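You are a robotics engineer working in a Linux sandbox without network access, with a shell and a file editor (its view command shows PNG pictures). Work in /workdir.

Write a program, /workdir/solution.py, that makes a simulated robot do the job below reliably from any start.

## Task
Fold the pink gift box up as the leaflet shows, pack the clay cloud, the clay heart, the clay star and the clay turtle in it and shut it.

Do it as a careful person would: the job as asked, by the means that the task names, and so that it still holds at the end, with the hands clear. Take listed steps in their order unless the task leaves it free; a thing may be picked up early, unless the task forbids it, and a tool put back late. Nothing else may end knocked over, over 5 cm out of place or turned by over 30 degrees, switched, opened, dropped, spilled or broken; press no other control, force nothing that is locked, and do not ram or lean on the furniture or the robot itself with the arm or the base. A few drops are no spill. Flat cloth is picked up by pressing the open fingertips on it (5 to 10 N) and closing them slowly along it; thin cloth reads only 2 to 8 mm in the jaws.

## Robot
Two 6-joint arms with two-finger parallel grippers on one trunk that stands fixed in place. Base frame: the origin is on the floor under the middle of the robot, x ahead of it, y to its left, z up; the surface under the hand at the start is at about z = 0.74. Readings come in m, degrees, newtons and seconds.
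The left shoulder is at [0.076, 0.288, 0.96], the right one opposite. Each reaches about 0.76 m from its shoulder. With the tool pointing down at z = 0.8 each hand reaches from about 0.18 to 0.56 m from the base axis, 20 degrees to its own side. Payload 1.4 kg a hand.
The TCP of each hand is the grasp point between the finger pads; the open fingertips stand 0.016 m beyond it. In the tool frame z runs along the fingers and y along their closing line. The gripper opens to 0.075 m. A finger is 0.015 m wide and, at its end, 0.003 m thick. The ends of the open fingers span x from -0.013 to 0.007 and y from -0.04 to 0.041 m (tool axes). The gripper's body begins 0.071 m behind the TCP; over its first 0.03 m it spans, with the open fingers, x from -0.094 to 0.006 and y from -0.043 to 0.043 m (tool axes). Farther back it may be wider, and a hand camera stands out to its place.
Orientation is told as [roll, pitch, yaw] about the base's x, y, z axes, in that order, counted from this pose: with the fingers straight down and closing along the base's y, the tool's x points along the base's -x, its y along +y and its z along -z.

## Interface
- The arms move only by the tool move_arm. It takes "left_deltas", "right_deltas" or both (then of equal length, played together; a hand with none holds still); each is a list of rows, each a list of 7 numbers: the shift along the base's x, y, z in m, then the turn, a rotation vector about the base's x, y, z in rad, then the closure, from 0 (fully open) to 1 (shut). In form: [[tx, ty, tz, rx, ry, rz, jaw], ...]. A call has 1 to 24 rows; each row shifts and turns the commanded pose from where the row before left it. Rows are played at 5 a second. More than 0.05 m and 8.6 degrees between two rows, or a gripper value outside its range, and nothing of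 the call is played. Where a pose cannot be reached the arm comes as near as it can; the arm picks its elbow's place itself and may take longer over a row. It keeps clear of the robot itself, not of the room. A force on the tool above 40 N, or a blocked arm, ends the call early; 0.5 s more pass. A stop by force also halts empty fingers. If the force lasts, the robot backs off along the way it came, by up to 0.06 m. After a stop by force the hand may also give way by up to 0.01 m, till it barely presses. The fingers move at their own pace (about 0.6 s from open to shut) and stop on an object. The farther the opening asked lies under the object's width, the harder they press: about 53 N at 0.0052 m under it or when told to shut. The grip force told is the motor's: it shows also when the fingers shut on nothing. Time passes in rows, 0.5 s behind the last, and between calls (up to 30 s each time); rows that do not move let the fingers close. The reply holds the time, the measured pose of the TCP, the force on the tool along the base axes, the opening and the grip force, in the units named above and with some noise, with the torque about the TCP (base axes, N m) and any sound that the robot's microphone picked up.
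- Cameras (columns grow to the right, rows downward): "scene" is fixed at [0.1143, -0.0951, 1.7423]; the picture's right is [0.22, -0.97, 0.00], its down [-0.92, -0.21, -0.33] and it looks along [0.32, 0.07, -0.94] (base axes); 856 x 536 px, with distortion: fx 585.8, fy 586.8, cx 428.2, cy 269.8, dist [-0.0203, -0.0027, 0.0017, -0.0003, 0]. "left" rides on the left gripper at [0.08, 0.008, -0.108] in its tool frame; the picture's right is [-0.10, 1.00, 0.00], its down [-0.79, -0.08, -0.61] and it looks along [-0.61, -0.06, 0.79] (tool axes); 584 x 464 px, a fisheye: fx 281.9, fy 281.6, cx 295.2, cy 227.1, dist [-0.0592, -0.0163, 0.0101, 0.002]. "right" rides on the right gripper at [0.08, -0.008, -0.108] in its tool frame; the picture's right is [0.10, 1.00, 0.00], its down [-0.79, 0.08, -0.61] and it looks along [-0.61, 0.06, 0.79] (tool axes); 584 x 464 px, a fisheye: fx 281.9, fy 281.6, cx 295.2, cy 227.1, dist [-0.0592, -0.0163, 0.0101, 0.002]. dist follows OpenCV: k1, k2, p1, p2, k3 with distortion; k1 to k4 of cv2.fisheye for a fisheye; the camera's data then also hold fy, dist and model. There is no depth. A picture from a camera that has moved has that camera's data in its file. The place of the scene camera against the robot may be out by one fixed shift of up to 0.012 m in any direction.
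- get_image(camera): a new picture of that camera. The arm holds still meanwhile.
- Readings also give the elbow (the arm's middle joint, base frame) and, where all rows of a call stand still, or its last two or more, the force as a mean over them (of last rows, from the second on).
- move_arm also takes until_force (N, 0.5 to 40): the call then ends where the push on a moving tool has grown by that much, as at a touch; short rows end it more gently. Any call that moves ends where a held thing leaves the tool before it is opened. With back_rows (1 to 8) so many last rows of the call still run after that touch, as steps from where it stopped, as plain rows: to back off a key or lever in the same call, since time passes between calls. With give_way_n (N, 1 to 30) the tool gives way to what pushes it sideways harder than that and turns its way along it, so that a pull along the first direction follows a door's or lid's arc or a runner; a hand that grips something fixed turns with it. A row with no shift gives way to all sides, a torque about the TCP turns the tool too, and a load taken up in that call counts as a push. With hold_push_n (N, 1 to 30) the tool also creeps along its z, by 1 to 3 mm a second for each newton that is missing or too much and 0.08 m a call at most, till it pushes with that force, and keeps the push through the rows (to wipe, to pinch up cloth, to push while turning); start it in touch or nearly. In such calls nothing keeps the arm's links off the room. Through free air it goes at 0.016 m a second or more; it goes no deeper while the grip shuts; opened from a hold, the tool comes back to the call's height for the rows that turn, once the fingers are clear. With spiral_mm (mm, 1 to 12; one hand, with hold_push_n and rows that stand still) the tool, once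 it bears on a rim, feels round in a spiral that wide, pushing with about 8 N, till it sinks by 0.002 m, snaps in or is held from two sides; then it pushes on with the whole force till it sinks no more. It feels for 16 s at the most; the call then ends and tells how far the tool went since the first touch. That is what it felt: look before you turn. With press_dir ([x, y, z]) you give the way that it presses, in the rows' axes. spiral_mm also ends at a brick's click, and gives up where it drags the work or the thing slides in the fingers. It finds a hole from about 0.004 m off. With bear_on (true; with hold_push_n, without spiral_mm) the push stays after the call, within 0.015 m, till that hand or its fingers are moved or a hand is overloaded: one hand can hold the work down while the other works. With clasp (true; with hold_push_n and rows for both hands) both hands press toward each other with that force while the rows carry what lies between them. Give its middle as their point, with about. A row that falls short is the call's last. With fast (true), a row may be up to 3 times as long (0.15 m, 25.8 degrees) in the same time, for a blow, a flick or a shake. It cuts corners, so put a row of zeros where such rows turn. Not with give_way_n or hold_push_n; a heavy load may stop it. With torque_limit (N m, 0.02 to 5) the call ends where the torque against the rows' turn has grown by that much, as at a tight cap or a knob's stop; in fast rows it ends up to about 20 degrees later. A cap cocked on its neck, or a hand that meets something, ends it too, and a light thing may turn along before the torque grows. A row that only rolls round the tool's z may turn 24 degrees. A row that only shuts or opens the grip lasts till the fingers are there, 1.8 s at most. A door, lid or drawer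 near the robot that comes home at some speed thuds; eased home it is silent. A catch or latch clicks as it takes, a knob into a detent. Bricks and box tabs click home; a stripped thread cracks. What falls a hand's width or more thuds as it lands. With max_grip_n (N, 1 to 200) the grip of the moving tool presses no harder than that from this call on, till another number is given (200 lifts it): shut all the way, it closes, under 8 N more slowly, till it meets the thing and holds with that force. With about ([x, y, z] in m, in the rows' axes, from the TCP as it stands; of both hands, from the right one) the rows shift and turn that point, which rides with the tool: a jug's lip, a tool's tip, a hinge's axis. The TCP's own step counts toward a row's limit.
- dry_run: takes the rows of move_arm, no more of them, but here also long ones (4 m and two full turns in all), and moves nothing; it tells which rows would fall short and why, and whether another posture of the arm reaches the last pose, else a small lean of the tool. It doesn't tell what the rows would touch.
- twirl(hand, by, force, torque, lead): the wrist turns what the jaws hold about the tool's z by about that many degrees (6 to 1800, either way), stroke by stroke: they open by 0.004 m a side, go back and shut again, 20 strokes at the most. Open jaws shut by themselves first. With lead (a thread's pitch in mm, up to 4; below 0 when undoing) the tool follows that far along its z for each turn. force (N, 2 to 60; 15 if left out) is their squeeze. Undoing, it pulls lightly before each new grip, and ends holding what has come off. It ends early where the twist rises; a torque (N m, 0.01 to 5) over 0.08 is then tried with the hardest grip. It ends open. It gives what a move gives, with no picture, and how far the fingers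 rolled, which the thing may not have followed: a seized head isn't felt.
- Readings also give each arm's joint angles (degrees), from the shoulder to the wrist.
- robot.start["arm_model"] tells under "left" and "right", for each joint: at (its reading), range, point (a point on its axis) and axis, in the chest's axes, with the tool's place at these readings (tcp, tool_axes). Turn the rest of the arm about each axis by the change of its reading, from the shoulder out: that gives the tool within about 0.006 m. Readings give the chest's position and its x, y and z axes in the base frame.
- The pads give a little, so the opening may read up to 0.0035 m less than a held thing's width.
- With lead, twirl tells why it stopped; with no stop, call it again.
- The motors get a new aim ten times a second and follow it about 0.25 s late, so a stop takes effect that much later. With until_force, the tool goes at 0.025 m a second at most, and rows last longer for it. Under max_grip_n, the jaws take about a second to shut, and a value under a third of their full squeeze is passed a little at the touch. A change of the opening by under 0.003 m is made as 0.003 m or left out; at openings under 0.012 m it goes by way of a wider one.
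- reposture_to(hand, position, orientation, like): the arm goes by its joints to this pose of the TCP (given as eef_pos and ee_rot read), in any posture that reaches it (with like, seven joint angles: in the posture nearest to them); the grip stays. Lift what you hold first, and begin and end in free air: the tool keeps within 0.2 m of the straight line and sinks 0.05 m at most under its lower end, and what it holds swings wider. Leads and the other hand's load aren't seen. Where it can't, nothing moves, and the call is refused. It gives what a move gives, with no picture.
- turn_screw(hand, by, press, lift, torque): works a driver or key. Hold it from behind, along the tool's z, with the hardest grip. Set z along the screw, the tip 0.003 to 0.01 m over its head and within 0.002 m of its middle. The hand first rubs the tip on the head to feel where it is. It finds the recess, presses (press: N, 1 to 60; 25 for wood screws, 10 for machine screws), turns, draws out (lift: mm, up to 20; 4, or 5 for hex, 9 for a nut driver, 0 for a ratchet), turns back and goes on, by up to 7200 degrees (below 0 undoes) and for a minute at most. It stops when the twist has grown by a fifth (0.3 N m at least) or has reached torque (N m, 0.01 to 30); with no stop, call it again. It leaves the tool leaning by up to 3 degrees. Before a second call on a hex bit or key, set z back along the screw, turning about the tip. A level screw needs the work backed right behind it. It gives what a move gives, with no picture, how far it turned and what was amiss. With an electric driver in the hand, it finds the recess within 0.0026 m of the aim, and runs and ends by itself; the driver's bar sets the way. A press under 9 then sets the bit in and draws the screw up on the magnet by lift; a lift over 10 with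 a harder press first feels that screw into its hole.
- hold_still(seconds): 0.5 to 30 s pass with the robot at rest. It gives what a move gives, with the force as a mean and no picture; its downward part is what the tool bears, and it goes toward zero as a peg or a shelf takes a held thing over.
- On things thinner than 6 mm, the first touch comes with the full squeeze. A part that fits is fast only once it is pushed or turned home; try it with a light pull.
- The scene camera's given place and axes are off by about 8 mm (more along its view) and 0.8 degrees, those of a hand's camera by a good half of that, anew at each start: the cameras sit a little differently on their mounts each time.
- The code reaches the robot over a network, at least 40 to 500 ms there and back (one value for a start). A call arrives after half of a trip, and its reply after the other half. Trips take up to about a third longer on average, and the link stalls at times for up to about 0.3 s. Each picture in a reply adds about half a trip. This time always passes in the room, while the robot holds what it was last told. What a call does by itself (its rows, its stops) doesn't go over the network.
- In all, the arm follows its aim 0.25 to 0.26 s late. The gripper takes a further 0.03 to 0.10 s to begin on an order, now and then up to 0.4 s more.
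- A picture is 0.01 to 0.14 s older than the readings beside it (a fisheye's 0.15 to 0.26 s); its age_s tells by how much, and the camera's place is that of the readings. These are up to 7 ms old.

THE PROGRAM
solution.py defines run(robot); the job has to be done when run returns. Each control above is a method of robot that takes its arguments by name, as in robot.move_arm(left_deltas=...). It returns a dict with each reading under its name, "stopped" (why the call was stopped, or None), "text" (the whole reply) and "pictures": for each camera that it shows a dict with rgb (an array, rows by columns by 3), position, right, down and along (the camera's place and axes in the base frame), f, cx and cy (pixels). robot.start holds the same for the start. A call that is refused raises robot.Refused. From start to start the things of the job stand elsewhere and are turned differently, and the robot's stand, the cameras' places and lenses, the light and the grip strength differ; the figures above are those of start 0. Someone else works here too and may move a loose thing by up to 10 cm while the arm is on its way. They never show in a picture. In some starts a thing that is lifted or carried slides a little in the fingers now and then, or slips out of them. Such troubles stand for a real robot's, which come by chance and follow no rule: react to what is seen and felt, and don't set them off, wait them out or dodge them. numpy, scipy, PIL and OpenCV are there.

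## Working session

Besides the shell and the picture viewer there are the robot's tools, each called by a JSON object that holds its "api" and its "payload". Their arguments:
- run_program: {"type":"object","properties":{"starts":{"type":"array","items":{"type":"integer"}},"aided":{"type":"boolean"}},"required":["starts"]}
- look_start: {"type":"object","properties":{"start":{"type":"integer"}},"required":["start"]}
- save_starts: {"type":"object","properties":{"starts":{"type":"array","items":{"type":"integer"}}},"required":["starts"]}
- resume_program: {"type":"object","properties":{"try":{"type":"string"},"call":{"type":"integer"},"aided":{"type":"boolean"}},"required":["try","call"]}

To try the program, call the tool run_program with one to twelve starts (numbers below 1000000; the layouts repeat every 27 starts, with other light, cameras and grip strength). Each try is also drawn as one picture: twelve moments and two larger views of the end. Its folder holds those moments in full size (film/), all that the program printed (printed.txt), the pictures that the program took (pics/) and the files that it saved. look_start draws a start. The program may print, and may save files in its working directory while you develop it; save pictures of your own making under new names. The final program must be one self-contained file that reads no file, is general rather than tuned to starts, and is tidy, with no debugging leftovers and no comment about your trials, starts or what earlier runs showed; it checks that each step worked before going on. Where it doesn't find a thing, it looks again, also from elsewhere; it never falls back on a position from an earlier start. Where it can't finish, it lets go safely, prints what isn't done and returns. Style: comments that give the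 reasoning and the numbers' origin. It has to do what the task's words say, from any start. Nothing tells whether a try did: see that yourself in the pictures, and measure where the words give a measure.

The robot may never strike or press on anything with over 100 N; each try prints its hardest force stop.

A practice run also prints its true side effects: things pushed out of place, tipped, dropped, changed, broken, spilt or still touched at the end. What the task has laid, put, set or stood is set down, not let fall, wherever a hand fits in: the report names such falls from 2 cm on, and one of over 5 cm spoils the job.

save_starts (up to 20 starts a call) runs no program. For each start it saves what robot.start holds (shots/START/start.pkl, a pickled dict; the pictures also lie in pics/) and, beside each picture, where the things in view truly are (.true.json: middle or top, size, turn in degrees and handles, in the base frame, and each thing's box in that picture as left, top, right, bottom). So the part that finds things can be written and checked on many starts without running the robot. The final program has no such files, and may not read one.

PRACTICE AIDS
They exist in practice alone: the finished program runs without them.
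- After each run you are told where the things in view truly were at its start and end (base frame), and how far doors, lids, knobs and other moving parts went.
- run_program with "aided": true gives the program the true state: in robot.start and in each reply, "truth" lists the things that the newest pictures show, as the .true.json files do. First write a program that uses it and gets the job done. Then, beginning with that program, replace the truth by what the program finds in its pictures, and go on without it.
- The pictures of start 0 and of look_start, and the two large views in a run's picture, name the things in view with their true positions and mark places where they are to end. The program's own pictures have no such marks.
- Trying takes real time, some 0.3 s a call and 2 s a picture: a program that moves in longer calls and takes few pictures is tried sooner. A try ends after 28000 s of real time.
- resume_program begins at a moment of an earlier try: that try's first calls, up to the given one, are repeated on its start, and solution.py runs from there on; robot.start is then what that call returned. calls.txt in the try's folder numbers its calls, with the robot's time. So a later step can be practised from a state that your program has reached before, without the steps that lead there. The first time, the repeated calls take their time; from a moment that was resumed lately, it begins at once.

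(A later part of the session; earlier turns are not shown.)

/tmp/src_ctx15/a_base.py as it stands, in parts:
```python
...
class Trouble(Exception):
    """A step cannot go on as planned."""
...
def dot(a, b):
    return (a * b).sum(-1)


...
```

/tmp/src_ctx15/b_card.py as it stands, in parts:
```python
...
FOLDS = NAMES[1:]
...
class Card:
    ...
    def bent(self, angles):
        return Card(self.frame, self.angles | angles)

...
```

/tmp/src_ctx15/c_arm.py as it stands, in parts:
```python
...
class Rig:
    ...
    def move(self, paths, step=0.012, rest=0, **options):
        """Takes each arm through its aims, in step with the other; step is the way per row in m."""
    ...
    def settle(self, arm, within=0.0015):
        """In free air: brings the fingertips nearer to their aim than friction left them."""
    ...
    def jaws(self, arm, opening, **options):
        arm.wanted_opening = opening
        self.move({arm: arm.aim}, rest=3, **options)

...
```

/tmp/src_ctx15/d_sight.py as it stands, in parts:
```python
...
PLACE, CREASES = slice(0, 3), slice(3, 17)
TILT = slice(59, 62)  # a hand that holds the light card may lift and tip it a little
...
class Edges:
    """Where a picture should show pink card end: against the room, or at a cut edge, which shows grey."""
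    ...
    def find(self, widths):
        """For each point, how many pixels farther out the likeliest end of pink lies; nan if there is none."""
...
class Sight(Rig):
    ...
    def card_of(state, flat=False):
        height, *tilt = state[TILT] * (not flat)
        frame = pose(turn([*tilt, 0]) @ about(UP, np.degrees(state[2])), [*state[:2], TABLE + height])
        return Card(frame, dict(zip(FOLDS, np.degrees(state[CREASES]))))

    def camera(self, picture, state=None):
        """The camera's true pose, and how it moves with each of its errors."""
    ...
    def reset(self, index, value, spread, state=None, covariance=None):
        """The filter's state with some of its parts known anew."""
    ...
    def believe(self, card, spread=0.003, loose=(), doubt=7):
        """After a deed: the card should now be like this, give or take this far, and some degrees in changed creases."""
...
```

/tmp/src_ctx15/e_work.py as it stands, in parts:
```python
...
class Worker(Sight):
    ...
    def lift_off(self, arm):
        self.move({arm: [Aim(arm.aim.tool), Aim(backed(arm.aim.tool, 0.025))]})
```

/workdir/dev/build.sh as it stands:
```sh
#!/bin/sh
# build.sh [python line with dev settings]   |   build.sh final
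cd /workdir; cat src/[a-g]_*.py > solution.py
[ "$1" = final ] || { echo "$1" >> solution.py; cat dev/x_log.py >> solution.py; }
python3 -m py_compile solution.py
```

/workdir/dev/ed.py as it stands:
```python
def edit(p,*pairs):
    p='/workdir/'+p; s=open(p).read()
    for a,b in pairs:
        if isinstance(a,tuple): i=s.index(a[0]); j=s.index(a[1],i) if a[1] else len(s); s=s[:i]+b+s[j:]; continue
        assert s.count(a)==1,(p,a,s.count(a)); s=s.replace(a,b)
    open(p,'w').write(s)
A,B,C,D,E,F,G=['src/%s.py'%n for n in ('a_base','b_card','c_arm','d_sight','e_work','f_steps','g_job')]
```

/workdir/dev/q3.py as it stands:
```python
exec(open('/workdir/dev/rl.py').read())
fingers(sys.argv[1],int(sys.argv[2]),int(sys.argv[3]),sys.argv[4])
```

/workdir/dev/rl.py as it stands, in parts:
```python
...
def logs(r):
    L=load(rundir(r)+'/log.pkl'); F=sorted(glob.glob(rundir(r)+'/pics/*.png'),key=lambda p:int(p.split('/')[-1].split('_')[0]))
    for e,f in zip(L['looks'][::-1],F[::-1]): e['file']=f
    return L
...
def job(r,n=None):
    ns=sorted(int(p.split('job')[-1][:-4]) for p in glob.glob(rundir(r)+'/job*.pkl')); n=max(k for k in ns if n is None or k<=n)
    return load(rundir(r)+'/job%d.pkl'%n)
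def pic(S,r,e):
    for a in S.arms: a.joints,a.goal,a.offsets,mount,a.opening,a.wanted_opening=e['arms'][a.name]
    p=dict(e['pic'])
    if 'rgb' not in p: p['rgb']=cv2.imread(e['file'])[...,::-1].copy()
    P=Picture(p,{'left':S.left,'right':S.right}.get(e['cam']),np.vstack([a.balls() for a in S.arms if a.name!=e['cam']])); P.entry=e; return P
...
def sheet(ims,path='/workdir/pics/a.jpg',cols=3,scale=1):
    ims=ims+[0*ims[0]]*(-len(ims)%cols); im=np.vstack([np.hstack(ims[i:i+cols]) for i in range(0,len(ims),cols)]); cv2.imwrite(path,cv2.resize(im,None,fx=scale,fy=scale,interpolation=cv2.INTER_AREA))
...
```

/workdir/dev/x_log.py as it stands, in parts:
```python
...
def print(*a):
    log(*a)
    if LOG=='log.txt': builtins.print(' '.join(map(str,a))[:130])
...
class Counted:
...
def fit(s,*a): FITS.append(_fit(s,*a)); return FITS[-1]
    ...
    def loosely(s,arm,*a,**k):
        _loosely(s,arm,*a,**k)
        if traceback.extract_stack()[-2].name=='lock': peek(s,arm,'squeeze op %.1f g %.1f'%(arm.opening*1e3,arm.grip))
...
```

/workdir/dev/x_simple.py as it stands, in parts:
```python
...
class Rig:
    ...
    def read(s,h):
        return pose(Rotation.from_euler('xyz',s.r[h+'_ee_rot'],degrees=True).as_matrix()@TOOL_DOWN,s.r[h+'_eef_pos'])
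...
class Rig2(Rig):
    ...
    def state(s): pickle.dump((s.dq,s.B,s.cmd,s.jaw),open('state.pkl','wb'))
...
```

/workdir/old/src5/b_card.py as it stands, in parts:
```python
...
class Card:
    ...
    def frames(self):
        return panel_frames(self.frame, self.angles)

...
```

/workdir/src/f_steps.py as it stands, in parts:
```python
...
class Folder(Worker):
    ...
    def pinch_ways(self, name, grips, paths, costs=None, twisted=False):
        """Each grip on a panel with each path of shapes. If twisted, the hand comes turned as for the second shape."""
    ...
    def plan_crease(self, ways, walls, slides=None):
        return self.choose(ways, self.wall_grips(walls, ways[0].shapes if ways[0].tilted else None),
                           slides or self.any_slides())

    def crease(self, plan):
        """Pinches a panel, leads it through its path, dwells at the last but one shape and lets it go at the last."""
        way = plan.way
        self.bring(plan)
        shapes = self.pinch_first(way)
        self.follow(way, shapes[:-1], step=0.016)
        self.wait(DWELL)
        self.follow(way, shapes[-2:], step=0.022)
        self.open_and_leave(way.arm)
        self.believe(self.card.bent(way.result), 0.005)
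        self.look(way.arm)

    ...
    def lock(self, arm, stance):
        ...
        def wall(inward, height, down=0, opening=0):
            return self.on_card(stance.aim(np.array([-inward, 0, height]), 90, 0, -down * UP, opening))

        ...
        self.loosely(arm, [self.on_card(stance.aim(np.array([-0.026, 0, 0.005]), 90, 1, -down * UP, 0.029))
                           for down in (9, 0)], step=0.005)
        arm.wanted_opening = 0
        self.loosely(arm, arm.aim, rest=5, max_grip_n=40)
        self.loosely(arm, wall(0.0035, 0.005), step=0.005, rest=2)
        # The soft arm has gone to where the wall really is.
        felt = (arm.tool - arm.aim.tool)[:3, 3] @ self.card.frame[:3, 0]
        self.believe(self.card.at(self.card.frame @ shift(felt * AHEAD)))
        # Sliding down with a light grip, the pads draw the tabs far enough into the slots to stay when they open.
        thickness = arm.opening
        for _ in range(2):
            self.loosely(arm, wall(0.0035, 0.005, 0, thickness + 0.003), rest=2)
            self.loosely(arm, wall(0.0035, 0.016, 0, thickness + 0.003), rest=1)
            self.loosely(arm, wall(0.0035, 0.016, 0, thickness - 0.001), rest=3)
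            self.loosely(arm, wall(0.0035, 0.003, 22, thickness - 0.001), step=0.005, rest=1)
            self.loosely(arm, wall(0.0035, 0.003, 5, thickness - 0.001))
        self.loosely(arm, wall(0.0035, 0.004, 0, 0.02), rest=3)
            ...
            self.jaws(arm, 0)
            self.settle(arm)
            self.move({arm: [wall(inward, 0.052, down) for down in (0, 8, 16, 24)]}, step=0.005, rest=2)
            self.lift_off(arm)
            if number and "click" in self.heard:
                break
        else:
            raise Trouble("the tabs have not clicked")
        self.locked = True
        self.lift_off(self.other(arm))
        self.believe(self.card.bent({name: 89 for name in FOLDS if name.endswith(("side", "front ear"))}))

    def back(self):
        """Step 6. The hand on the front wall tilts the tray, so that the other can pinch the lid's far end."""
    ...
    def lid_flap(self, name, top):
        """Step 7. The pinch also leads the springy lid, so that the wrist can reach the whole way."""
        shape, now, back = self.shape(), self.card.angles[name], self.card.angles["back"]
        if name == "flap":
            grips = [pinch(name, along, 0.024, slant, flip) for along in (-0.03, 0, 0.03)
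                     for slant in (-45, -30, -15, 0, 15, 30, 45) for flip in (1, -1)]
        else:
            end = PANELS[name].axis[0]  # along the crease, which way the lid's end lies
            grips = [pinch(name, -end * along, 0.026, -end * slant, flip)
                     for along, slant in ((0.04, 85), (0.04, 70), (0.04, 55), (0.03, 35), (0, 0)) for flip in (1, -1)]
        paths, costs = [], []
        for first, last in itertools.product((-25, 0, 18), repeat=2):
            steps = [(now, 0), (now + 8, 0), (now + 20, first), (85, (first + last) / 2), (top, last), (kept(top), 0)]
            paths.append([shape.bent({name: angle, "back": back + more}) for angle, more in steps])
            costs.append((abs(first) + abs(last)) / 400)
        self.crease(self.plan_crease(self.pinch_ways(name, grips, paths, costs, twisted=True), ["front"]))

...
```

View /workdir/pics/a.jpg

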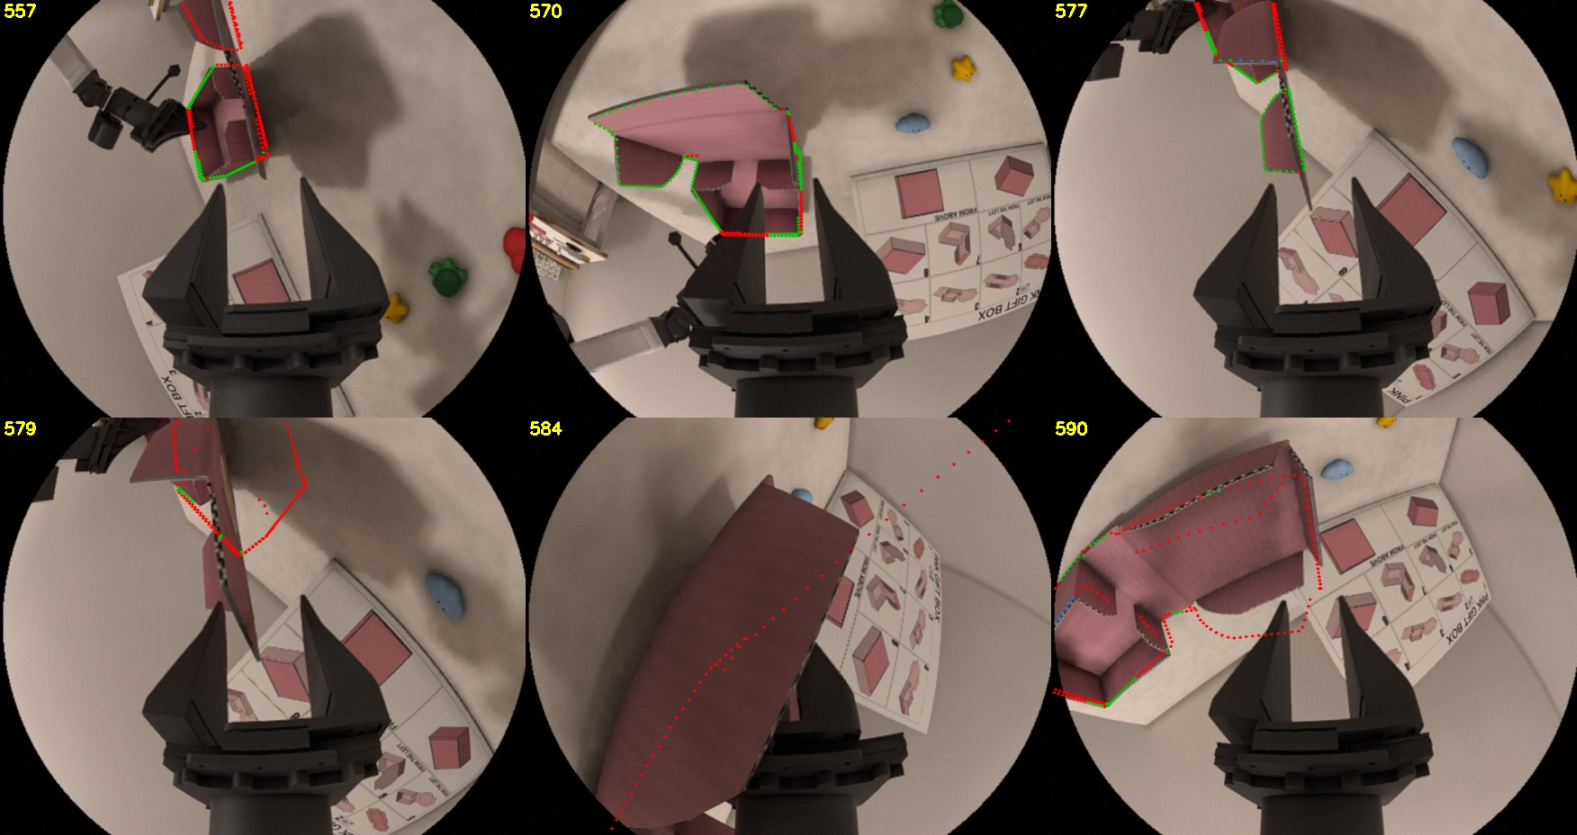

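```bash
cd /workdir; cat src/d_sight.py
```

```text
# ---------------------------------------------------------------------------
# Seeing. One Kalman filter holds the card's place and creases together with
# the errors of the arms' readings and of the cameras' places. It is fed with
# the edges of the pink card, which each picture is searched for near where
# the filter expects them.
# ---------------------------------------------------------------------------
PLACE, CREASES = slice(0, 3), slice(3, 17)
TILT = slice(59, 62)  # a hand that holds the light card may lift and tip it a little
# For each hand: lasting errors of the joints, errors of this posture only, and the camera's mount.
ERRORS = {"left": slice(17, 35), "right": slice(35, 53), "scene": slice(53, 59)}
POSTURE = np.radians([0.12, 0.15, 0.15, 0.35, 0.35, 0.35])
HAND_SPREAD = [*np.radians([1.8, 1.2, 1.2, 3.3, 3, 3]), *POSTURE, *[0.0013] * 3, *[0.006] * 3]
SPREAD = np.array([0.015, 0.015, 0.07, *[0.004] * 14, *HAND_SPREAD * 2, *[0.008] * 3, *[0.014] * 3, *[1e-4] * 3])
FIGURE_HEIGHT = 0.018


def lineage(name):
    return [name] + lineage(PANELS[name].parent) if name else []


CARRIED_BY = np.array([[fold in lineage(name) for fold in FOLDS] for name in NAMES])


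def sample(image, pixels, outside):
    return cv2.remap(image.astype("float32"), pixels.astype("float32"), None, cv2.INTER_LINEAR, borderValue=outside)


def twists(axes, pivots):
    """For turns about these axes: the turn, and the speed of the point at the origin."""
    return np.hstack([axes, np.cross(pivots, axes)])


class Picture(View):
    """A picture sorted into pink, unknown (the robot is in the way) and the rest."""

    def __init__(self, picture, arm, blockers):
        super().__init__(picture)
        self.arm, self.joints = arm, arm and arm.joints
        self.errors = ERRORS[arm.name if arm else "scene"]
        rgb = cv2.GaussianBlur(self.rgb.astype("float32"), (0, 0), 0.8)
        self.magenta = rgb @ np.float32([1, -2, 1])
        red, green, blue = np.moveaxis(np.log(rgb + 4), -1, 0)
        # A colour cast trades red for blue, so their sum tells the card (0.39) from the table (0) in any light.
        vivid = np.ptp(rgb, axis=-1) > 14
        self.colours = {"heart": vivid & (red - green > 0.95), "star": vivid & (green - blue > 0.65) & (red > green),
                        "turtle": vivid & (green - red > 0.2) & (green - blue > 0.2),
                        "cloud": vivid & (blue - red > 0.1) & (green - blue < 0.1)}
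        self.pink = vivid & (red + blue - 2 * green > 0.22) & (red - green > 0.18) & ~self.colours["heart"]
        bright = rgb.max(-1)
        coloured = self.pink | np.any(list(self.colours.values()), 0)
        self.dark = (bright < 0.36 * np.percentile(bright, 88)) & ~coloured
        arms = np.zeros(bright.shape, "uint8")
        for *place, radius in moved(blockers, inverse(self.frame)):
            if place[2] > 0.03:
                size = (radius + 0.012) * self.focal[0] / (norm(place) if self.fisheye else place[2])
                cv2.circle(arms, tuple(map(int, self.project(np.array(place)))), int(size), 1, -1)
        self.unknown = self.dark | (arms > 0) & ~coloured

    def fingertips(self, expected):
        """The pixels of the two open fingertips: the top of the black that rises from below."""
        found = []
        for centre in expected:
            steps = np.arange(-30, 30, 0.25)
            patch = sample(self.rgb[..., 0], centre + np.stack(np.meshgrid(steps, steps), -1), 0)
            parts = ndimage.label(patch < np.percentile(patch, [2, 70]).mean())[0]
            rows, columns = np.nonzero(parts == np.bincount(parts[-1], parts[-1] > 0).argmax())
            found.append(centre + [steps[columns[rows < rows.min() + 8]].mean(), steps[rows.min()]])
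        return np.array(found)


class Edges:
    """Where a picture should show pink card end: against the room, or at a cut edge, which shows grey."""

    def __init__(self, card, camera, picture):
        eye, frames = camera[:3, 3], card.onto[EDGE_PANEL]
        face = CARD * (apply(card.into, eye)[EDGE_PANEL, 2] > CARD / 2)
        local = EDGE_POINT + np.where(EDGE_CUT, face, CARD / 2)[:, None] * UP
        points = np.einsum("nij,nj->ni", frames[:, :3, :3], local) + frames[:, :3, 3]
        normals = np.einsum("nij,nj->ni", frames[:, :3, :3], EDGE_NORMAL)
        rays, far = unit(points - eye), norm(points - eye)
        tangents = np.cross(frames[:, :3, 2], normals)
        across = unit(np.cross(tangents, rays))
        across *= np.sign(dot(across, normals))[:, None]
        points = points + across * (CARD / 2 * ~EDGE_CUT)[:, None]  # a crease is round

        def pixels(points):
            return picture.project(apply(inverse(camera), points))

        centres = pixels(points)
        outward = unit(pixels(points + 1e-4 * tangents) - centres + 1e-9)[:, ::-1] * [1, -1]
        scale = dot(pixels(points + 1e-4 * across) - centres, outward) / 1e-4  # pixels for each m
        outward, scale = outward * np.sign(scale)[:, None], np.abs(scale) + 1e-6
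        aside = across * (0.003 + 2.5 / scale.clip(100))[:, None]
        inside, outside = card.ranges(eye, points - aside), card.ranges(eye, points + aside)
        grey = CARD * np.maximum(0, -dot(normals, rays)) * EDGE_CUT * scale
        shown = ((card.ranges(eye, points) > 1 - 0.004 / far) & (inside < np.inf) & ((outside == np.inf) | (grey > 1.6))
                 & ((points - eye) @ camera[:3, 2] > 0.25 * far)
                 & (centres > 2).all(1) & (centres < np.array(picture.pink.shape[::-1]) - 3).all(1))
        self.picture, self.panels, self.free = picture, EDGE_PANEL[shown], outside[shown] == np.inf
        self.centres, self.outward, self.scale, self.grey = centres[shown], outward[shown], scale[shown], grey[shown]
        self.levers = np.hstack([np.cross(points, across), across])[shown] * self.scale[:, None]

    def along(self, image, steps, outside=0):
        return sample(image, self.centres[:, None] + steps[..., None] * self.outward[:, None], outside)

    def find(self, widths):
        """For each point, how many pixels farther out the likeliest end of pink lies; nan if there is none."""
        picture, most = self.picture, int(2.5 * widths.max()) + 2
        steps = np.arange(-most, most + 1.0)
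        drop = self.along(picture.magenta, steps - 1) - self.along(picture.magenta, steps + 1)
        share = drop / np.maximum(self.along(picture.magenta, steps - 2.5), 15)
        beyond = steps + self.grey[:, None] + 4
        fits = ((drop >= np.maximum(np.roll(drop, 1, 1), np.roll(drop, -1, 1))) & (share > 0.2)
                & (self.along(picture.pink, steps - 2.5) > 0.6) & (self.along(picture.unknown, beyond, 1) < 0.4)
                & ((self.along(picture.pink, beyond) < 0.4) | ~self.free[:, None]))
        scores = fits * np.minimum(share, 0.45) * np.exp(-0.5 * (steps / widths[:, None]) ** 2)
        rows, best = np.arange(len(scores)), scores[:, 1:-1].argmax(1) + 1
        before, peak, after = (drop[rows, best + k] for k in (-1, 0, 1))
        fine = np.clip(0.5 * (before - after) / (before - 2 * peak + after - 1e-6), -0.5, 0.5)
        return np.where(scores[rows, best] > 0.01, steps[best] + fine, np.nan)

    def verdict(self):
        """How many points the picture bears out, and how many it belies."""
        slack = 2.5 + 0.0015 * self.scale
        steps = np.column_stack([-slack, slack + self.grey + 1])
        pink = self.along(self.picture.pink, steps) > 0.5
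        known = self.along(self.picture.unknown, steps, 1) < 0.5
        met = np.abs(self.find(np.full(len(slack), 2.5))) < slack
        wrong = known[:, 0] & ~pink[:, 0] | self.free & pink[:, 1]
        lineless = ~self.free & pink.all(1) & (self.grey > 2.5)
        return met.sum(), (wrong & ~met).sum() + 0.5 * (lineless & ~met).sum()


class Figure:
    """A clay figure as seen: its middle, the ground that it covers around that, and how unsure its place is."""
    radius = 0.024

    def __init__(self, place, ground, spread):
        self.place, self.ground, self.spread = place, ground, spread

    def awkwardness(self, yaw):
        """For jaws that close across this yaw: it is best to take it where it is narrow and its flanks are parallel."""
        along, across = (self.ground @ about(UP, yaw))[:, :2].T
        widths = [np.ptp(across[np.abs(along - middle) < 0.004]) if (np.abs(along - middle) < 0.004).any() else 0
                  for middle in (-0.005, 0.005)]
        return (max(widths) + abs(widths[0] - widths[1])) / 0.1


Fit = collections.namedtuple("Fit", "score right wrong state covariance")


class Sight(Rig):
    def __init__(self, robot):
        super().__init__(robot)
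        self.state, self.covariance = np.zeros(len(SPREAD)), np.diag(SPREAD ** 2)
        self.card = None
        self.figures = {}
        self.taken = set()  # names of the figures that are in a hand or packed, and not looked for
        self.leaflet = None
        self.wall = 0.45  # the table's left end may stand at a wall; the left arm's foot needs this much room
        self.holder = None  # how a hand holds the card by a wall, if one does

    @staticmethod
    def card_of(state, flat=False):
        height, *tilt = state[TILT] * (not flat)
        frame = pose(turn([*tilt, 0]) @ about(UP, np.degrees(state[2])), [*state[:2], TABLE + height])
        return Card(frame, dict(zip(FOLDS, np.degrees(state[CREASES]))))

    def camera(self, picture, state=None):
        """The camera's true pose, and how it moves with each of its errors."""
        errors = (self.state if state is None else state)[picture.errors]
        if picture.arm:
            chain = picture.arm.chain
            tool, points, axes = chain.forward(picture.joints + errors[:6] + errors[6:12])
            moves = [twists(axes, np.array([chain.foot, *points, points[3]]))] * 2
            # The fingertips are seen, so the camera's mount can only be turned about them.
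            pivot, mount = tool @ shift(TIP), shift(-TIP) @ picture.arm.mount
        else:
            pivot, mount, moves = picture.frame, np.eye(4), []
        axes = pivot[:3, :3].T
        moves += [np.hstack([0 * axes, axes]), twists(axes, pivot[:3, 3])]
        return pivot @ pose(turn(errors[-3:]), errors[-6:-3]) @ mount, np.vstack(moves)

    def fit(self, picture, mean, covariance):
        """Iterated Kalman update; the search for edges narrows from round to round."""
        state, prior = mean.copy(), np.linalg.inv(covariance)
        for number in range(10):
            card, (camera, moves) = self.card_of(state), self.camera(picture, state)
            edges = Edges(card, camera, picture)
            if len(edges.panels) < 5:
                return Fit(0, 0, 0, mean, covariance)
            hinges = np.array([card.axes(name) for name in FOLDS])
            slopes = np.zeros((len(edges.panels), len(state)))
            shifts, turns = edges.levers[:, 3:], edges.levers @ twists(np.eye(3), card.frame[:3, 3]).T
            slopes[:, PLACE] = np.column_stack([shifts[:, :2], turns[:, 2]])
            slopes[:, TILT] = np.column_stack([shifts[:, 2], turns[:, :2]])
            slopes[:, CREASES] = edges.levers @ twists(-hinges[:, :3, 1], hinges[:, :3, 3]).T * CARRIED_BY[edges.panels]
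            slopes[:, picture.errors] = -edges.levers @ moves.T
            widths = np.clip(np.sqrt(dot(slopes @ covariance, slopes)).clip(max=22) * 1.3 * 0.68 ** number, 1.6, None)
            misses = edges.find(widths)
            found, misses, step = np.isfinite(misses), np.nan_to_num(misses), 0 * state
            # Neighbouring points share their errors, so each counts as three times as unsure as it is.
            noise = 9 * (0.6 ** 2 + (0.0006 * edges.scale) ** 2) + widths ** 2
            for _ in range(4):
                weights = found / noise / (1 + ((misses - slopes @ step) / widths) ** 2) ** 2
                information = prior + slopes.T * weights @ slopes
                step = np.linalg.solve(information, slopes.T @ (weights * misses) + prior @ (mean - state))
            state = state + step
        right, wrong = Edges(self.card_of(state), self.camera(picture, state)[0], picture).verdict()
        return Fit(right - 2 * wrong, right, wrong, state, np.linalg.inv(information))

    def reset(self, index, value, spread, state=None, covariance=None):
        """The filter's state with some of its parts known anew."""
        state = (self.state if state is None else state).copy()
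        covariance = (self.covariance if covariance is None else covariance).copy()
        index = np.arange(len(state))[index]
        covariance[index], covariance[:, index] = 0, 0
        state[index], covariance[index, index] = value, np.square(spread)
        return state, covariance

    def seeds(self, pictures, around, far, turned):
        """The few places within this distance and turn that put most of the card on pink."""
        shape = Card(np.eye(4), self.card.angles if self.card else None)
        points = np.vstack([apply(shape.frames[name], 0.8 * panel.rim[::2] + 0.2 * panel.rim.mean(0))
                            for name, panel in PANELS.items()])
        steps = np.linspace(-far, far, 25)
        places = around + np.array(list(itertools.product(steps, steps, np.arange(-turned, turned + 1, 6))))
        scores = np.zeros(len(places))
        for picture in pictures:
            worth = cv2.GaussianBlur(np.where(picture.pink, 1.0, -1.5 * ~picture.unknown), (0, 0), 4)
            frames = inverse(self.camera(picture)[0]) @ place_at(*places.T)
            for part in np.array_split(np.arange(len(places)), 1 + len(places) // 3000):
                scores[part] += sample(worth, picture.project(apply(frames[part], points)), 0).sum(1)
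        found = []
        for _ in range(3):
            found.append(places[scores.argmax()])
            scores[norm((places - found[-1]) / [0.03, 0.03, 15]) < 1] = -np.inf
        return [place * [1, 1, np.pi / 180] for place in found]

    @staticmethod
    def good(fit):
        return fit.wrong <= 0.16 * fit.right + 2

    def study(self, picture, far=0.12, turned=30):
        """Fits the card to a picture; tells whether it is there as believed, or within this distance and turn."""
        if picture.arm:
            self.state, self.covariance = self.reset(picture.errors.start + np.arange(6, 12), 0, POSTURE)
        self.state, self.covariance = self.reset(TILT, 0, [0.005, 0.05, 0.05] if self.holder else 1e-4)
        best = self.fit_creases(picture, self.state, self.covariance)
        if not self.good(best):
            fits = [self.fit_creases(picture, *self.reset(PLACE, seed, [0.012, 0.012, 0.07]))
                    for seed in self.seeds([picture], flat_place(self.card.frame), far, turned)]
            best = max([fit for fit in fits if fit.right > 45] + [best], key=lambda fit: fit.score)
        if self.good(best):
            self.state, self.covariance = best.state, best.covariance
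            self.card = self.card_of(self.state, flat=True)
        for arm in self.arms:
            arm.offsets = self.state[ERRORS[arm.name]][:12].reshape(2, 6).sum(0)
        return self.good(best)

    def fit_creases(self, picture, *prior):
        """Like fit, but a crease that is all but unknown is tried at several angles."""
        best = self.fit(picture, *prior)
        for index in np.flatnonzero(np.diag(prior[1])[CREASES] > np.radians(20) ** 2) + CREASES.start:
            fits = [self.fit(picture, *self.reset([index], angle, 0.2, *prior))
                    for angle in np.radians(np.arange(0, 101, 20))]
            scores = [fit.score for fit in fits]
            if np.ptp(scores) > 12 and max(scores) > best.score:
                best = fits[np.argmax(scores)]
                prior = self.reset([index], best.state[index], 0.15, *prior)
        return best

    def believe(self, card, spread=0.003, loose=(), doubt=7):
        """After a deed: the card should now be like this, give or take this far, and some degrees in changed creases."""
        self.state[PLACE] = flat_place(card.frame) * [1, 1, np.pi / 180]
        self.covariance[PLACE, PLACE] += np.diag([1, 1, 60]) * spread ** 2
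        for index, name in enumerate(FOLDS, CREASES.start):
            if name in loose or abs(card.angles[name] - self.card.angles[name]) > 0.5:
                self.state, self.covariance = self.reset([index], np.radians(card.angles[name]), np.radians(doubt))
            elif card.angles[name] > 5:
                self.covariance[index, index] += np.radians(0.7) ** 2
        self.card = self.card_of(self.state, flat=True)

    def picture(self, arm, picture=None):
        name = arm.name if arm else "scene"
        if picture is None:
            if arm:
                self.wait(0.5)  # a hand's picture is a quarter of a second old
            picture = self.robot.get_image(camera=name)["pictures"][name]
        return Picture(picture, arm, np.vstack([other.balls() for other in self.arms if other is not arm]))

    def look(self, arm, strict=True, **search):
        """Looks with a hand's camera, or with the scene's; gives the names of the figures seen."""
        picture = self.picture(arm)
        self.believe(self.card, 0.001)
        found, seen = self.study(picture, **search), self.spot_figures(picture)
        if strict and not found:
            raise Trouble("the card does not look as it should")
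        return seen

    def mount_camera(self, arm, pictures):
        """Shifts the camera's mount till the open fingertips are where the pictures show them."""
        tips = TIP + np.array([[0.006, side * (arm.opening / 2 + 0.0025), 0] for side in (1, -1)])
        expected = pictures[0].project(apply(inverse(arm.mount), tips))
        pixels = np.median([picture.fingertips(expected) for picture in pictures], 0)
        rays = pictures[0].rays(pixels) @ arm.mount[:3, :3].T
        across = np.eye(3) - rays[:, :, None] * rays[:, None]
        place = np.linalg.solve(across.sum(0), np.einsum("kij,kj->i", across, tips))
        if norm(place - arm.mount[:3, 3]) < 0.025:
            arm.mount = pose(arm.mount[:3, :3], place)

    def fit_all(self, pictures, state):
        """Learns anew from these pictures; gives their score, how many of them fit, and the filter's state."""
        covariance, fits = np.diag(SPREAD ** 2), []
        for picture in pictures:
            if picture.arm:
                state, covariance = self.reset(picture.errors.start + np.arange(6, 12), 0, POSTURE, state, covariance)
            fit = self.fit(picture, state, covariance)
            if self.good(fit):
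                state, covariance = fit.state, fit.covariance
                fits.append(fit)
        return sum(fit.score for fit in fits), len(fits), state, covariance

    def find_blank(self, pictures):
        """Searches the table for the flat blank, and learns the arms' errors from its known cut."""
        outcomes, seeds = [], []
        for x, y, heading in self.seeds(pictures[:3], np.array([0.4, 0, 0]), 0.24, 177):
            # Turned end for end about a point 0.07 m toward the lid, the blank covers nearly the same ground.
            seeds += [(x, y, heading), (x + 0.14 * np.cos(heading), y + 0.14 * np.sin(heading), heading + np.pi)]
        for seed in seeds:
            outcomes.append(self.fit_all(pictures, self.reset(PLACE, seed, 0, 0 * SPREAD)[0]))
            if outcomes[-1][1] == len(pictures):
                break
        score, count, state, covariance = max(outcomes, key=lambda outcome: outcome[0])
        if count < 0.7 * len(pictures) or score < 300:
            raise Trouble("the flat blank is not to be seen")
        state[2] = (state[2] + np.pi) % (2 * np.pi) - np.pi
        self.state, self.covariance, self.card = state, covariance, self.card_of(state)
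        for arm in self.arms:
            arm.offsets = state[ERRORS[arm.name]][:6].copy()

    def spot_figures(self, picture):
        """Notes the figures that this picture shows better than they were known, or elsewhere; gives their names."""
        camera, seen = self.camera(picture)[0], []

        def on_table(pixels):
            rays = picture.rays(pixels) @ camera[:3, :3].T
            far = (TABLE + FIGURE_HEIGHT / 2 + 0.001 - camera[2, 3]) / np.minimum(rays[:, 2], -1e-3)
            return camera[:3, 3] + far[:, None] * rays, far, rays

        for name, mask in picture.colours.items():
            parts = ndimage.label(ndimage.binary_closing(mask, iterations=2))[0]
            sizes = np.bincount(parts.ravel())
            for part in np.argsort(-sizes[1:])[:4] + 1 if name not in self.taken else ():
                blob = parts == part
                pixels = np.argwhere(blob)[:, ::-1]
                (place,), (far,), (ray,) = on_table([pixels.mean(0)])
                # From above a figure covers some 10 square cm, from the side 5.
                area = len(pixels) * (far / picture.focal[0]) ** 2
                if len(pixels) < 14 or not 2e-4 < area < 25e-4 or not (0.1 < place[0] < 0.9 and abs(place[1]) < 0.7):
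                    continue
                ring = ndimage.binary_dilation(blob, iterations=4) & ~ndimage.binary_dilation(blob)
                hidden = picture.dark[ring].mean() > 0.08 or area < 4.5e-4 or blob[[0, -1]].any() or blob[:, [0, -1]].any()
                spread = 0.001 + 0.012 * far / ray[2] ** 2 + 0.012 * hidden
                known = self.figures.get(name)
                if not known or spread < 1.3 * known.spread or norm(place - known.place) > 2 * (spread + known.spread):
                    self.figures[name] = Figure(place, on_table(pixels)[0] - place, spread)
                seen.append(name)
                break
        return seen

    def find_leaflet(self, pictures):
        """Triangulates its print, and gives those points. It stands like a tent, 0.4 m wide; it counts as a block."""
        sift, features, points = cv2.SIFT_create(contrastThreshold=0.02), [], [np.zeros((0, 3))]
        for picture in pictures:
            mask = ~ndimage.binary_dilation(ndimage.binary_opening(picture.unknown, iterations=3), iterations=5)
            spots, marks = sift.detectAndCompute(cv2.cvtColor(picture.rgb, cv2.COLOR_RGB2GRAY), mask.astype("uint8"))
            if len(spots) > 10:
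                camera = self.camera(picture)[0]
                features.append((camera[:3, 3], picture.rays([spot.pt for spot in spots]) @ camera[:3, :3].T, marks))
        for (a, rays, marks), (b, others, more) in itertools.combinations(features, 2):
            # Only rays that lie in one plane with both cameras can meet.
            unlike = cdist(marks, more) + 1e4 * (np.abs(unit(np.cross(b - a, rays)) @ others.T) > 0.02)
            first, second = np.sort(unlike, 1)[:, :2].T
            matched = (first < 0.7 * second) & (first < 230)
            rays, others = rays[matched], others[unlike.argmin(1)[matched]]
            normals = np.cross(rays, others)
            far = dot(np.cross(b - a, others), normals) / (dot(normals, normals) + 1e-12)
            points.append((a + far[:, None] * rays)[(far > 0.1) & (norm(normals) > 0.15)])
        points = np.vstack(points)
        points = points[((points > [0.36, -0.8, TABLE + 0.02]) & (points < [1.15, 0.8, TABLE + 0.3])).all(1)]
        chance, best = np.random.default_rng(0), np.zeros((0, 3))
        for _ in range(400 * (len(points) > 20)):
            a, b, c = points[chance.choice(len(points), 3, replace=False)]
            normal = unit(np.cross(b - a, c - a) + 1e-12)
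            near = points[(np.abs((points - a) @ normal) < 0.012) & (norm(points - a) < 0.45)]
            if abs(normal[2]) < 0.6 and len(near) > len(best):
                best = near
        best = best[(cdist(best, best) < 0.05).sum(1) > 3]
        if len(best) < 20:
            return best[:0]
        normal = np.linalg.svd(best - best.mean(0), full_matrices=False)[2][2]
        normal *= -np.sign(normal[2])  # the board leans back
        axes = np.array([unit(normal[:2]), unit(normal[1::-1] * [-1, 1])])
        foot = (best.mean(0) @ normal - TABLE * normal[2]) / norm(normal[:2])
        along = best[:, :2] @ axes[1]
        offsets = along - along[:, None]
        fitting = (offsets >= 0) & (offsets < 0.43)
        printed = fitting[fitting.sum(1).argmax()]
        low, high = along[printed].min(), along[printed].max()
        rim = max(0.015, 0.4 - (high - low))
        self.leaflet = axes, np.array([[foot - 0.005, low - rim], [foot + 0.17, high + rim]])
        return best[printed]

    def from_room(self, points):
        """How far these points are from the wall and from the leaflet, which is 0.29 m high."""
        if self.leaflet is None:
            beside = 0.52 - points[..., 0]  # till it is found, keep to the near half of the table
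        else:
            axes, (low, high) = self.leaflet
            local = points[..., :2] @ axes.T
            beside = norm(np.maximum(np.maximum(low - local, local - high), 0))
        return np.minimum(np.maximum(beside, points[..., 2] - TABLE - 0.29), self.wall - points[..., 1])
```

```bash
cd /workdir; cat > /tmp/v1.py <<'E'
exec(open('/workdir/dev/rl.py').read())
r='057_start5'; L=logs(r); ims=[]
for e in L['looks']:
    if e['n'] in (557,570,602):
        S=job(r,e['n']); p=pic(S,r,e)
        for a in S.arms: a.mount=e['arms'][a.name][3]
        f=S.fit(p,*S.reset(TILT,0,[.005,.05,.05],*e['prior']))
        print(e['n'],f.right,f.wrong,'tilt',f.state[TILT]*[1e3,57,57],{k:round(v) for k,v in zip(FOLDS,np.degrees(f.state[CREASES]))},e['truth'])
        im=cv2.resize(p.rgb[...,::-1],None,fx=3,fy=3,interpolation=cv2.INTER_CUBIC); E=Edges(S.card_of(f.state),S.camera(p,f.state)[0],p); m=E.find(np.full(len(E.panels),2.5))
        for c,fr,x in zip(E.centres,E.free,m): cv2.circle(im,tuple(((c*3+1)*16).astype(int)),24,((0,200,0) if fr else (255,128,0)) if abs(x)<2.5 else (0,0,255),-1,cv2.LINE_AA,4)
        c=(E.centres.mean(0)*3).astype(int); x0=np.clip(c[0]-300,0,1752-600); y0=np.clip(c[1]-330,0,1392-660); ims.append(im[y0:y0+660,x0:x0+600])
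sheet(ims)
E
python /tmp/v1.py
```

```text
557 129 39.0 tilt [ 0.4  -0.69  1.98] {'front': 88, 'rim': 83, 'inner': 95, 'back': 33, 'lid': 0, 'flap': 0, 'left side': 91, 'left front ear': 86, 'left back ear': 89, 'left wing': 82, 'right side': 91, 'right front ear': 87, 'right back ear': 90, 'right wing': 0} {'angles': {'left front ear': 89.6, 'front': 89.5, 'inner': 85.7, 'rim': 94.9, 'left side': 91.5, 'right wing': 1.2, 'flap': 0.5, 'right side': 89.8, 'left back ear': 89.3, 'lid': -1.7}, 'figs': {'cloud': array([0.48, 0.33, 0.75]), 'heart': array([0.26, 0.41, 0.75]), 'star': array([0.42, 0.41, 0.75]), 'turtle': array([0.34, 0.4 , 0.75])}, 'place': array([  0.52,   0.06, 153.  ]), 'tilt': 2}
570 182 17.0 tilt [ 2.99 -0.11  1.14] {'front': 90, 'rim': 95, 'inner': 86, 'back': 34, 'lid': -1, 'flap': 0, 'left side': 92, 'left front ear': 90, 'left back ear': 89, 'left wing': 82, 'right side': 89, 'right front ear': 87, 'right back ear': 90, 'right wing': 81} {'angles': {'left front ear': 89.6, 'front': 89.5, 'inner': 85.9, 'rim': 94.7, 'left side': 91.5, 'right wing': 84.4, 'flap': 0.5, 'lid': -0.3, 'right side': 89.8, 'left back ear': 89.3}, 'figs': {'cloud': array([0.48, 0.33, 0.75]), 'heart': array([0.26, 0.41, 0.75]), 'star': array([0.42, 0.41, 0.75]), 'turtle': array([0.34, 0.4 , 0.75])}, 'place': array([  0.52,   0.06, 153.  ]), 'tilt': 4}
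602 157 67.0 tilt [ 1.92 -2.56  0.15] {'front': 89, 'rim': 93, 'inner': 86, 'back': 33, 'lid': -1, 'flap': 90, 'left side': 91, 'left front ear': 89, 'left back ear': 89, 'left wing': 84, 'right side': 91, 'right front ear': 85, 'right back ear': 89, 'right wing': 84} {'angles': {'left back ear': 89.3, 'right back ear': 89.4, 'left wing': 84.1, 'back': 8.7, 'left side': 91.5, 'lid': -0.9, 'right wing': 84.4, 'right side': 89.8, 'rim': 92.9, 'flap': 90.5}, 'figs': {'cloud': array([0.48, 0.33, 0.75]), 'heart': array([0.26, 0.41, 0.75]), 'star': array([0.42, 0.41, 0.75]), 'turtle': array([0.34, 0.4 , 0.75])}, 'place': array([ 0.48, -0.05, 92.  ]), 'tilt': 0}
```

View /workdir/pics/a.jpg

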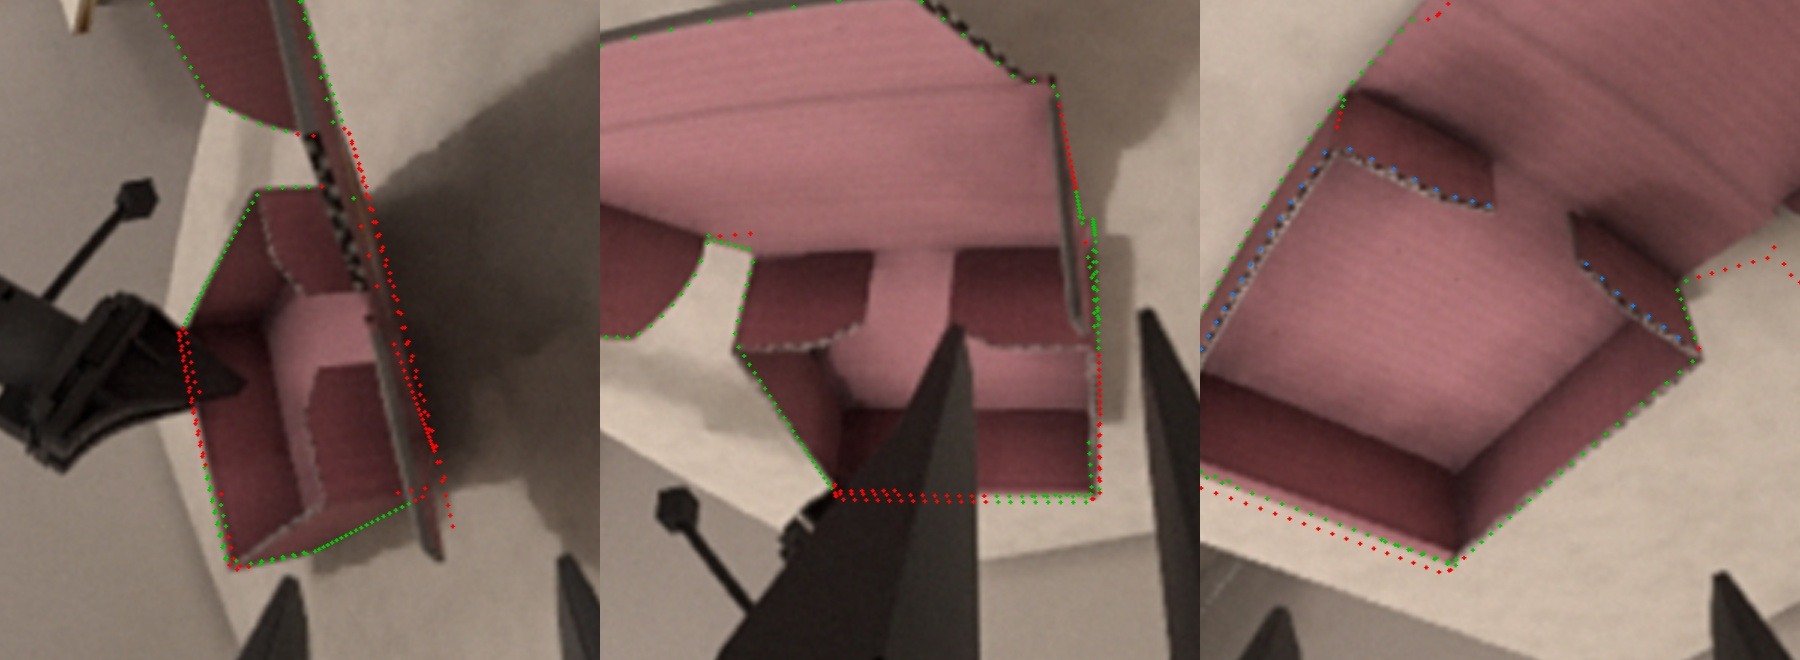

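```bash
cd /workdir; cat > /tmp/e.py <<'E'
exec(open('/workdir/dev/ed.py').read())
edit(F,(('        # Sliding down with a light grip','        self.locked = True'),'''        # Sliding down with a light grip, the pads draw the tabs into the slots; without that the wall springs back.
        loose = arm.opening + 0.003
        for _ in range(3):
            self.loosely(arm, wall(0.0035, 0.005, 0, loose), rest=2)
            self.loosely(arm, wall(0.0035, 0.017, 0, loose), rest=1)
            self.loosely(arm, wall(0.0035, 0.017), rest=6, max_grip_n=13)
            self.loosely(arm, [wall(0.0035, 0.003, down) for down in (24, 24, 5)], step=0.005)
            if "click" in self.heard:
                break
        self.loosely(arm, wall(0.0035, 0.004, 0, 0.02), rest=3)
        self.believe(self.card.bent({"front": 90, "rim": 90, "inner": 90}), doubt=4)
        # The rim still slopes up to its inner crease; that ridge is pressed level.
        for inward in (0.0055, 0.008, 0.003):
            self.move({arm: wall(inward, 0.068, opening=arm.wanted_opening)})
            self.jaws(arm, 0)
            self.settle(arm)
            self.move({arm: [wall(inward, 0.052, down) for down in (0, 8, 15, 22)]}, step=0.005, rest=2)
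            self.lift_off(arm)
            if "click" in self.heard:
                break
        else:
            raise Trouble("the tabs have not clicked")
'''),
('''        for first, last in itertools.product((-25, 0, 18), repeat=2):''','''        # A lid that is led far down stays down.
        for first, last in itertools.product((-12, 0, 18, 36), repeat=2):'''),
('costs.append((abs(first) + abs(last)) / 400)','costs.append(sum(max(more / 800, -more / 120) for more in (first, last)))'),
('''        self.crease(self.plan_crease(self.pinch_ways(name, grips, paths, costs, twisted=True), ["front"]))''','''        self.crease(self.plan_crease(self.pinch_ways(name, grips, paths, costs, twisted=True), ["front"]), ["back", "lid"])'''),
('    def crease(self, plan):','    def crease(self, plan, strained=()):'),
('self.believe(self.card.bent(way.result), 0.005)','self.believe(self.card.bent(way.result), 0.005, strained)'))
edit(D,('''        self.levers = np.hstack''','''        self.edgeways = np.abs(dot(frames[:, :3, 2], rays))[shown] < 0.2  # such a face is too thin to show its colour
        self.levers = np.hstack'''),
('wrong = known[:, 0] & ~pink[:, 0] | self.free & pink[:, 1]','wrong = known[:, 0] & ~pink[:, 0] & ~self.edgeways | self.free & pink[:, 1]'))
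E
python /tmp/e.py; python /tmp/v1.py | cut -c1-40; dev/build.sh "GUARD=True; PEEK=True; STEERPEEK=True; RESUME=[('057_start5',570)]; STOP=lambda s,r,name: len(TROUBLES)>=2 or 'shut' in name"
```

```text
557 129 7.0 tilt [ 0.4  -0.69  1.98] {'f
570 182 4.0 tilt [ 2.99 -0.11  1.14] {'f
602 157 50.0 tilt [ 1.92 -2.56  0.15] {'
```

{"api": "resume_program", "payload": {"try": "057_start5", "call": 570, "aided": true}}

```text
start 5: the program ran to its end; ended at 1305 s after 149 calls; force stops 0; side effects: none; picture: runs/058_start5/film.png
truly, at the start (base frame, m): pink gift box middle [0.371, 0.045, 0.741], turned -103.0 degrees; clay cloud middle [0.484, 0.327, 0.749], turned 79.0 degrees; pink gift box inside top [0.373, 0.045, 0.743], turned -103.0 degrees; clay heart middle [0.391, 0.229, 0.749], turned -161.0 degrees; clay star middle [0.471, -0.209, 0.749], turned 44.0 degrees; clay turtle middle [0.549, -0.179, 0.749], turned 47.0 degrees; pink gift box right side middle [0.347, -0.054, 0.741], turned to -0.0 degrees (shut 90.0, open 0.0); pink gift box left side middle [0.394, 0.144, 0.741], turned to -0.0 degrees (shut 90.0, open 0.0); pink gift box left front ear middle [0.29, 0.169, 0.741], turned to -0.0 degrees (shut 90.0, open 0.0); pink gift box right front ear middle [0.243, -0.029, 0.741], turned to -0.0 degrees (shut 90.0, open 0.0); pink gift box right back ear middle [0.451, -0.079, 0.741], turned to 0.0 degrees (shut 90.0, open 0.0); pink gift box front wall middle [0.267, 0.07, 0.741], turned to -0.0 degrees (shut 90.0, open 0.0); pink gift box wall top middle [0.238, 0.076, 0.741], turned to -0.0 degrees (shut 90.0, open 0.0); pink gift box left back ear middle [0.498, 0.12, 0.741], turned to 0.0 degrees (shut 90.0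, open 0.0); pink gift box inner wall middle [0.211, 0.083, 0.741], turned to 0.0 degrees (shut 90.0, open 0.0); pink gift box back wall middle [0.475, 0.02, 0.741], turned to -0.0 degrees (shut 90.0, open 0.0)
truly, at the end (base frame, m): pink gift box middle [0.398, -0.04, 0.741], turned -137.0 degrees; clay cloud middle [0.356, -0.051, 0.752], turned 20.0 degrees; pink gift box inside top [0.399, -0.041, 0.743], turned -137.0 degrees; clay heart middle [0.41, -0.09, 0.752], turned 120.0 degrees; clay star middle [0.428, -0.053, 0.752], turned 129.0 degrees; clay turtle middle [0.412, -0.003, 0.752], turned -124.0 degrees; pink gift box left back ear middle [0.486, -0.065, 0.766], turned to 89.2 degrees (shut 90.0, open 0.0); pink gift box left side middle [0.453, 0.012, 0.767], turned to 91.5 degrees (shut 90.0, open 0.0); pink gift box back wall middle [0.468, -0.116, 0.755], turned to 31.5 degrees (shut 90.0, open 0.0); pink gift box right back ear middle [0.416, -0.13, 0.767], turned to 89.3 degrees (shut 90.0, open 0.0); pink gift box inner wall middle [0.347, 0.015, 0.767], turned to 86.8 degrees (shut 90.0, open 0.0); pink gift box wall top middle [0.345, 0.018, 0.792], turned to 92.4 degrees (shut 90.0, open 0.0); pink gift box right side middle [0.341, -0.092, 0.767], turned to 89.8 degrees (shut 90.0, open 0.0); pink gift box front wall middle [0.342, 0.021, 0.767], turned to 89.5 degrees (shut 90.0, open 0.0); pink gift box right front ear middle [0.31, -0.014, 0.767], turned to 89.6 degrees (shut 90.0, open 0.0); pink gift box left lid wing middle [0.577, -0.125, 0.825], turned to 84.0 degrees (shut 90.0, open 0.0)
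truly, parts that move: pink gift box right side turns from 90 (shut) to 0 (open) degrees: -0 at the start, -0 to 90.8 on the way, 89.8 at the end; pink gift box left side turns from 90 (shut) to 0 (open) degrees: -0 at the start, -0 to 91.5 on the way, 91.5 at the end; pink gift box left front ear turns from 90 (shut) to 0 (open) degrees: -0 at the start, -0 to -0 on the way, -0 at the end; pink gift box right front ear turns from 90 (shut) to 0 (open) degrees: -0 at the start, -0 to 90.1 on the way, 89.6 at the end; pink gift box right back ear turns from 90 (shut) to 0 (open) degrees: 0 at the start, 0 to 89.5 on the way, 89.3 at the end; pink gift box front wall turns from 90 (shut) to 0 (open) degrees: -0 at the start, -0 to 90.3 on the way, 89.5 at the end; pink gift box wall top turns from 90 (shut) to 0 (open) degrees: -0 at the start, -0 to 97.6 on the way, 92.4 at the end; pink gift box left back ear turns from 90 (shut) to 0 (open) degrees: 0 at the start, 0 to 89.5 on the way, 89.2 at the end
Trouble in packing the star: the star is not in the left hand
DEV STOP before shutting the lid
```

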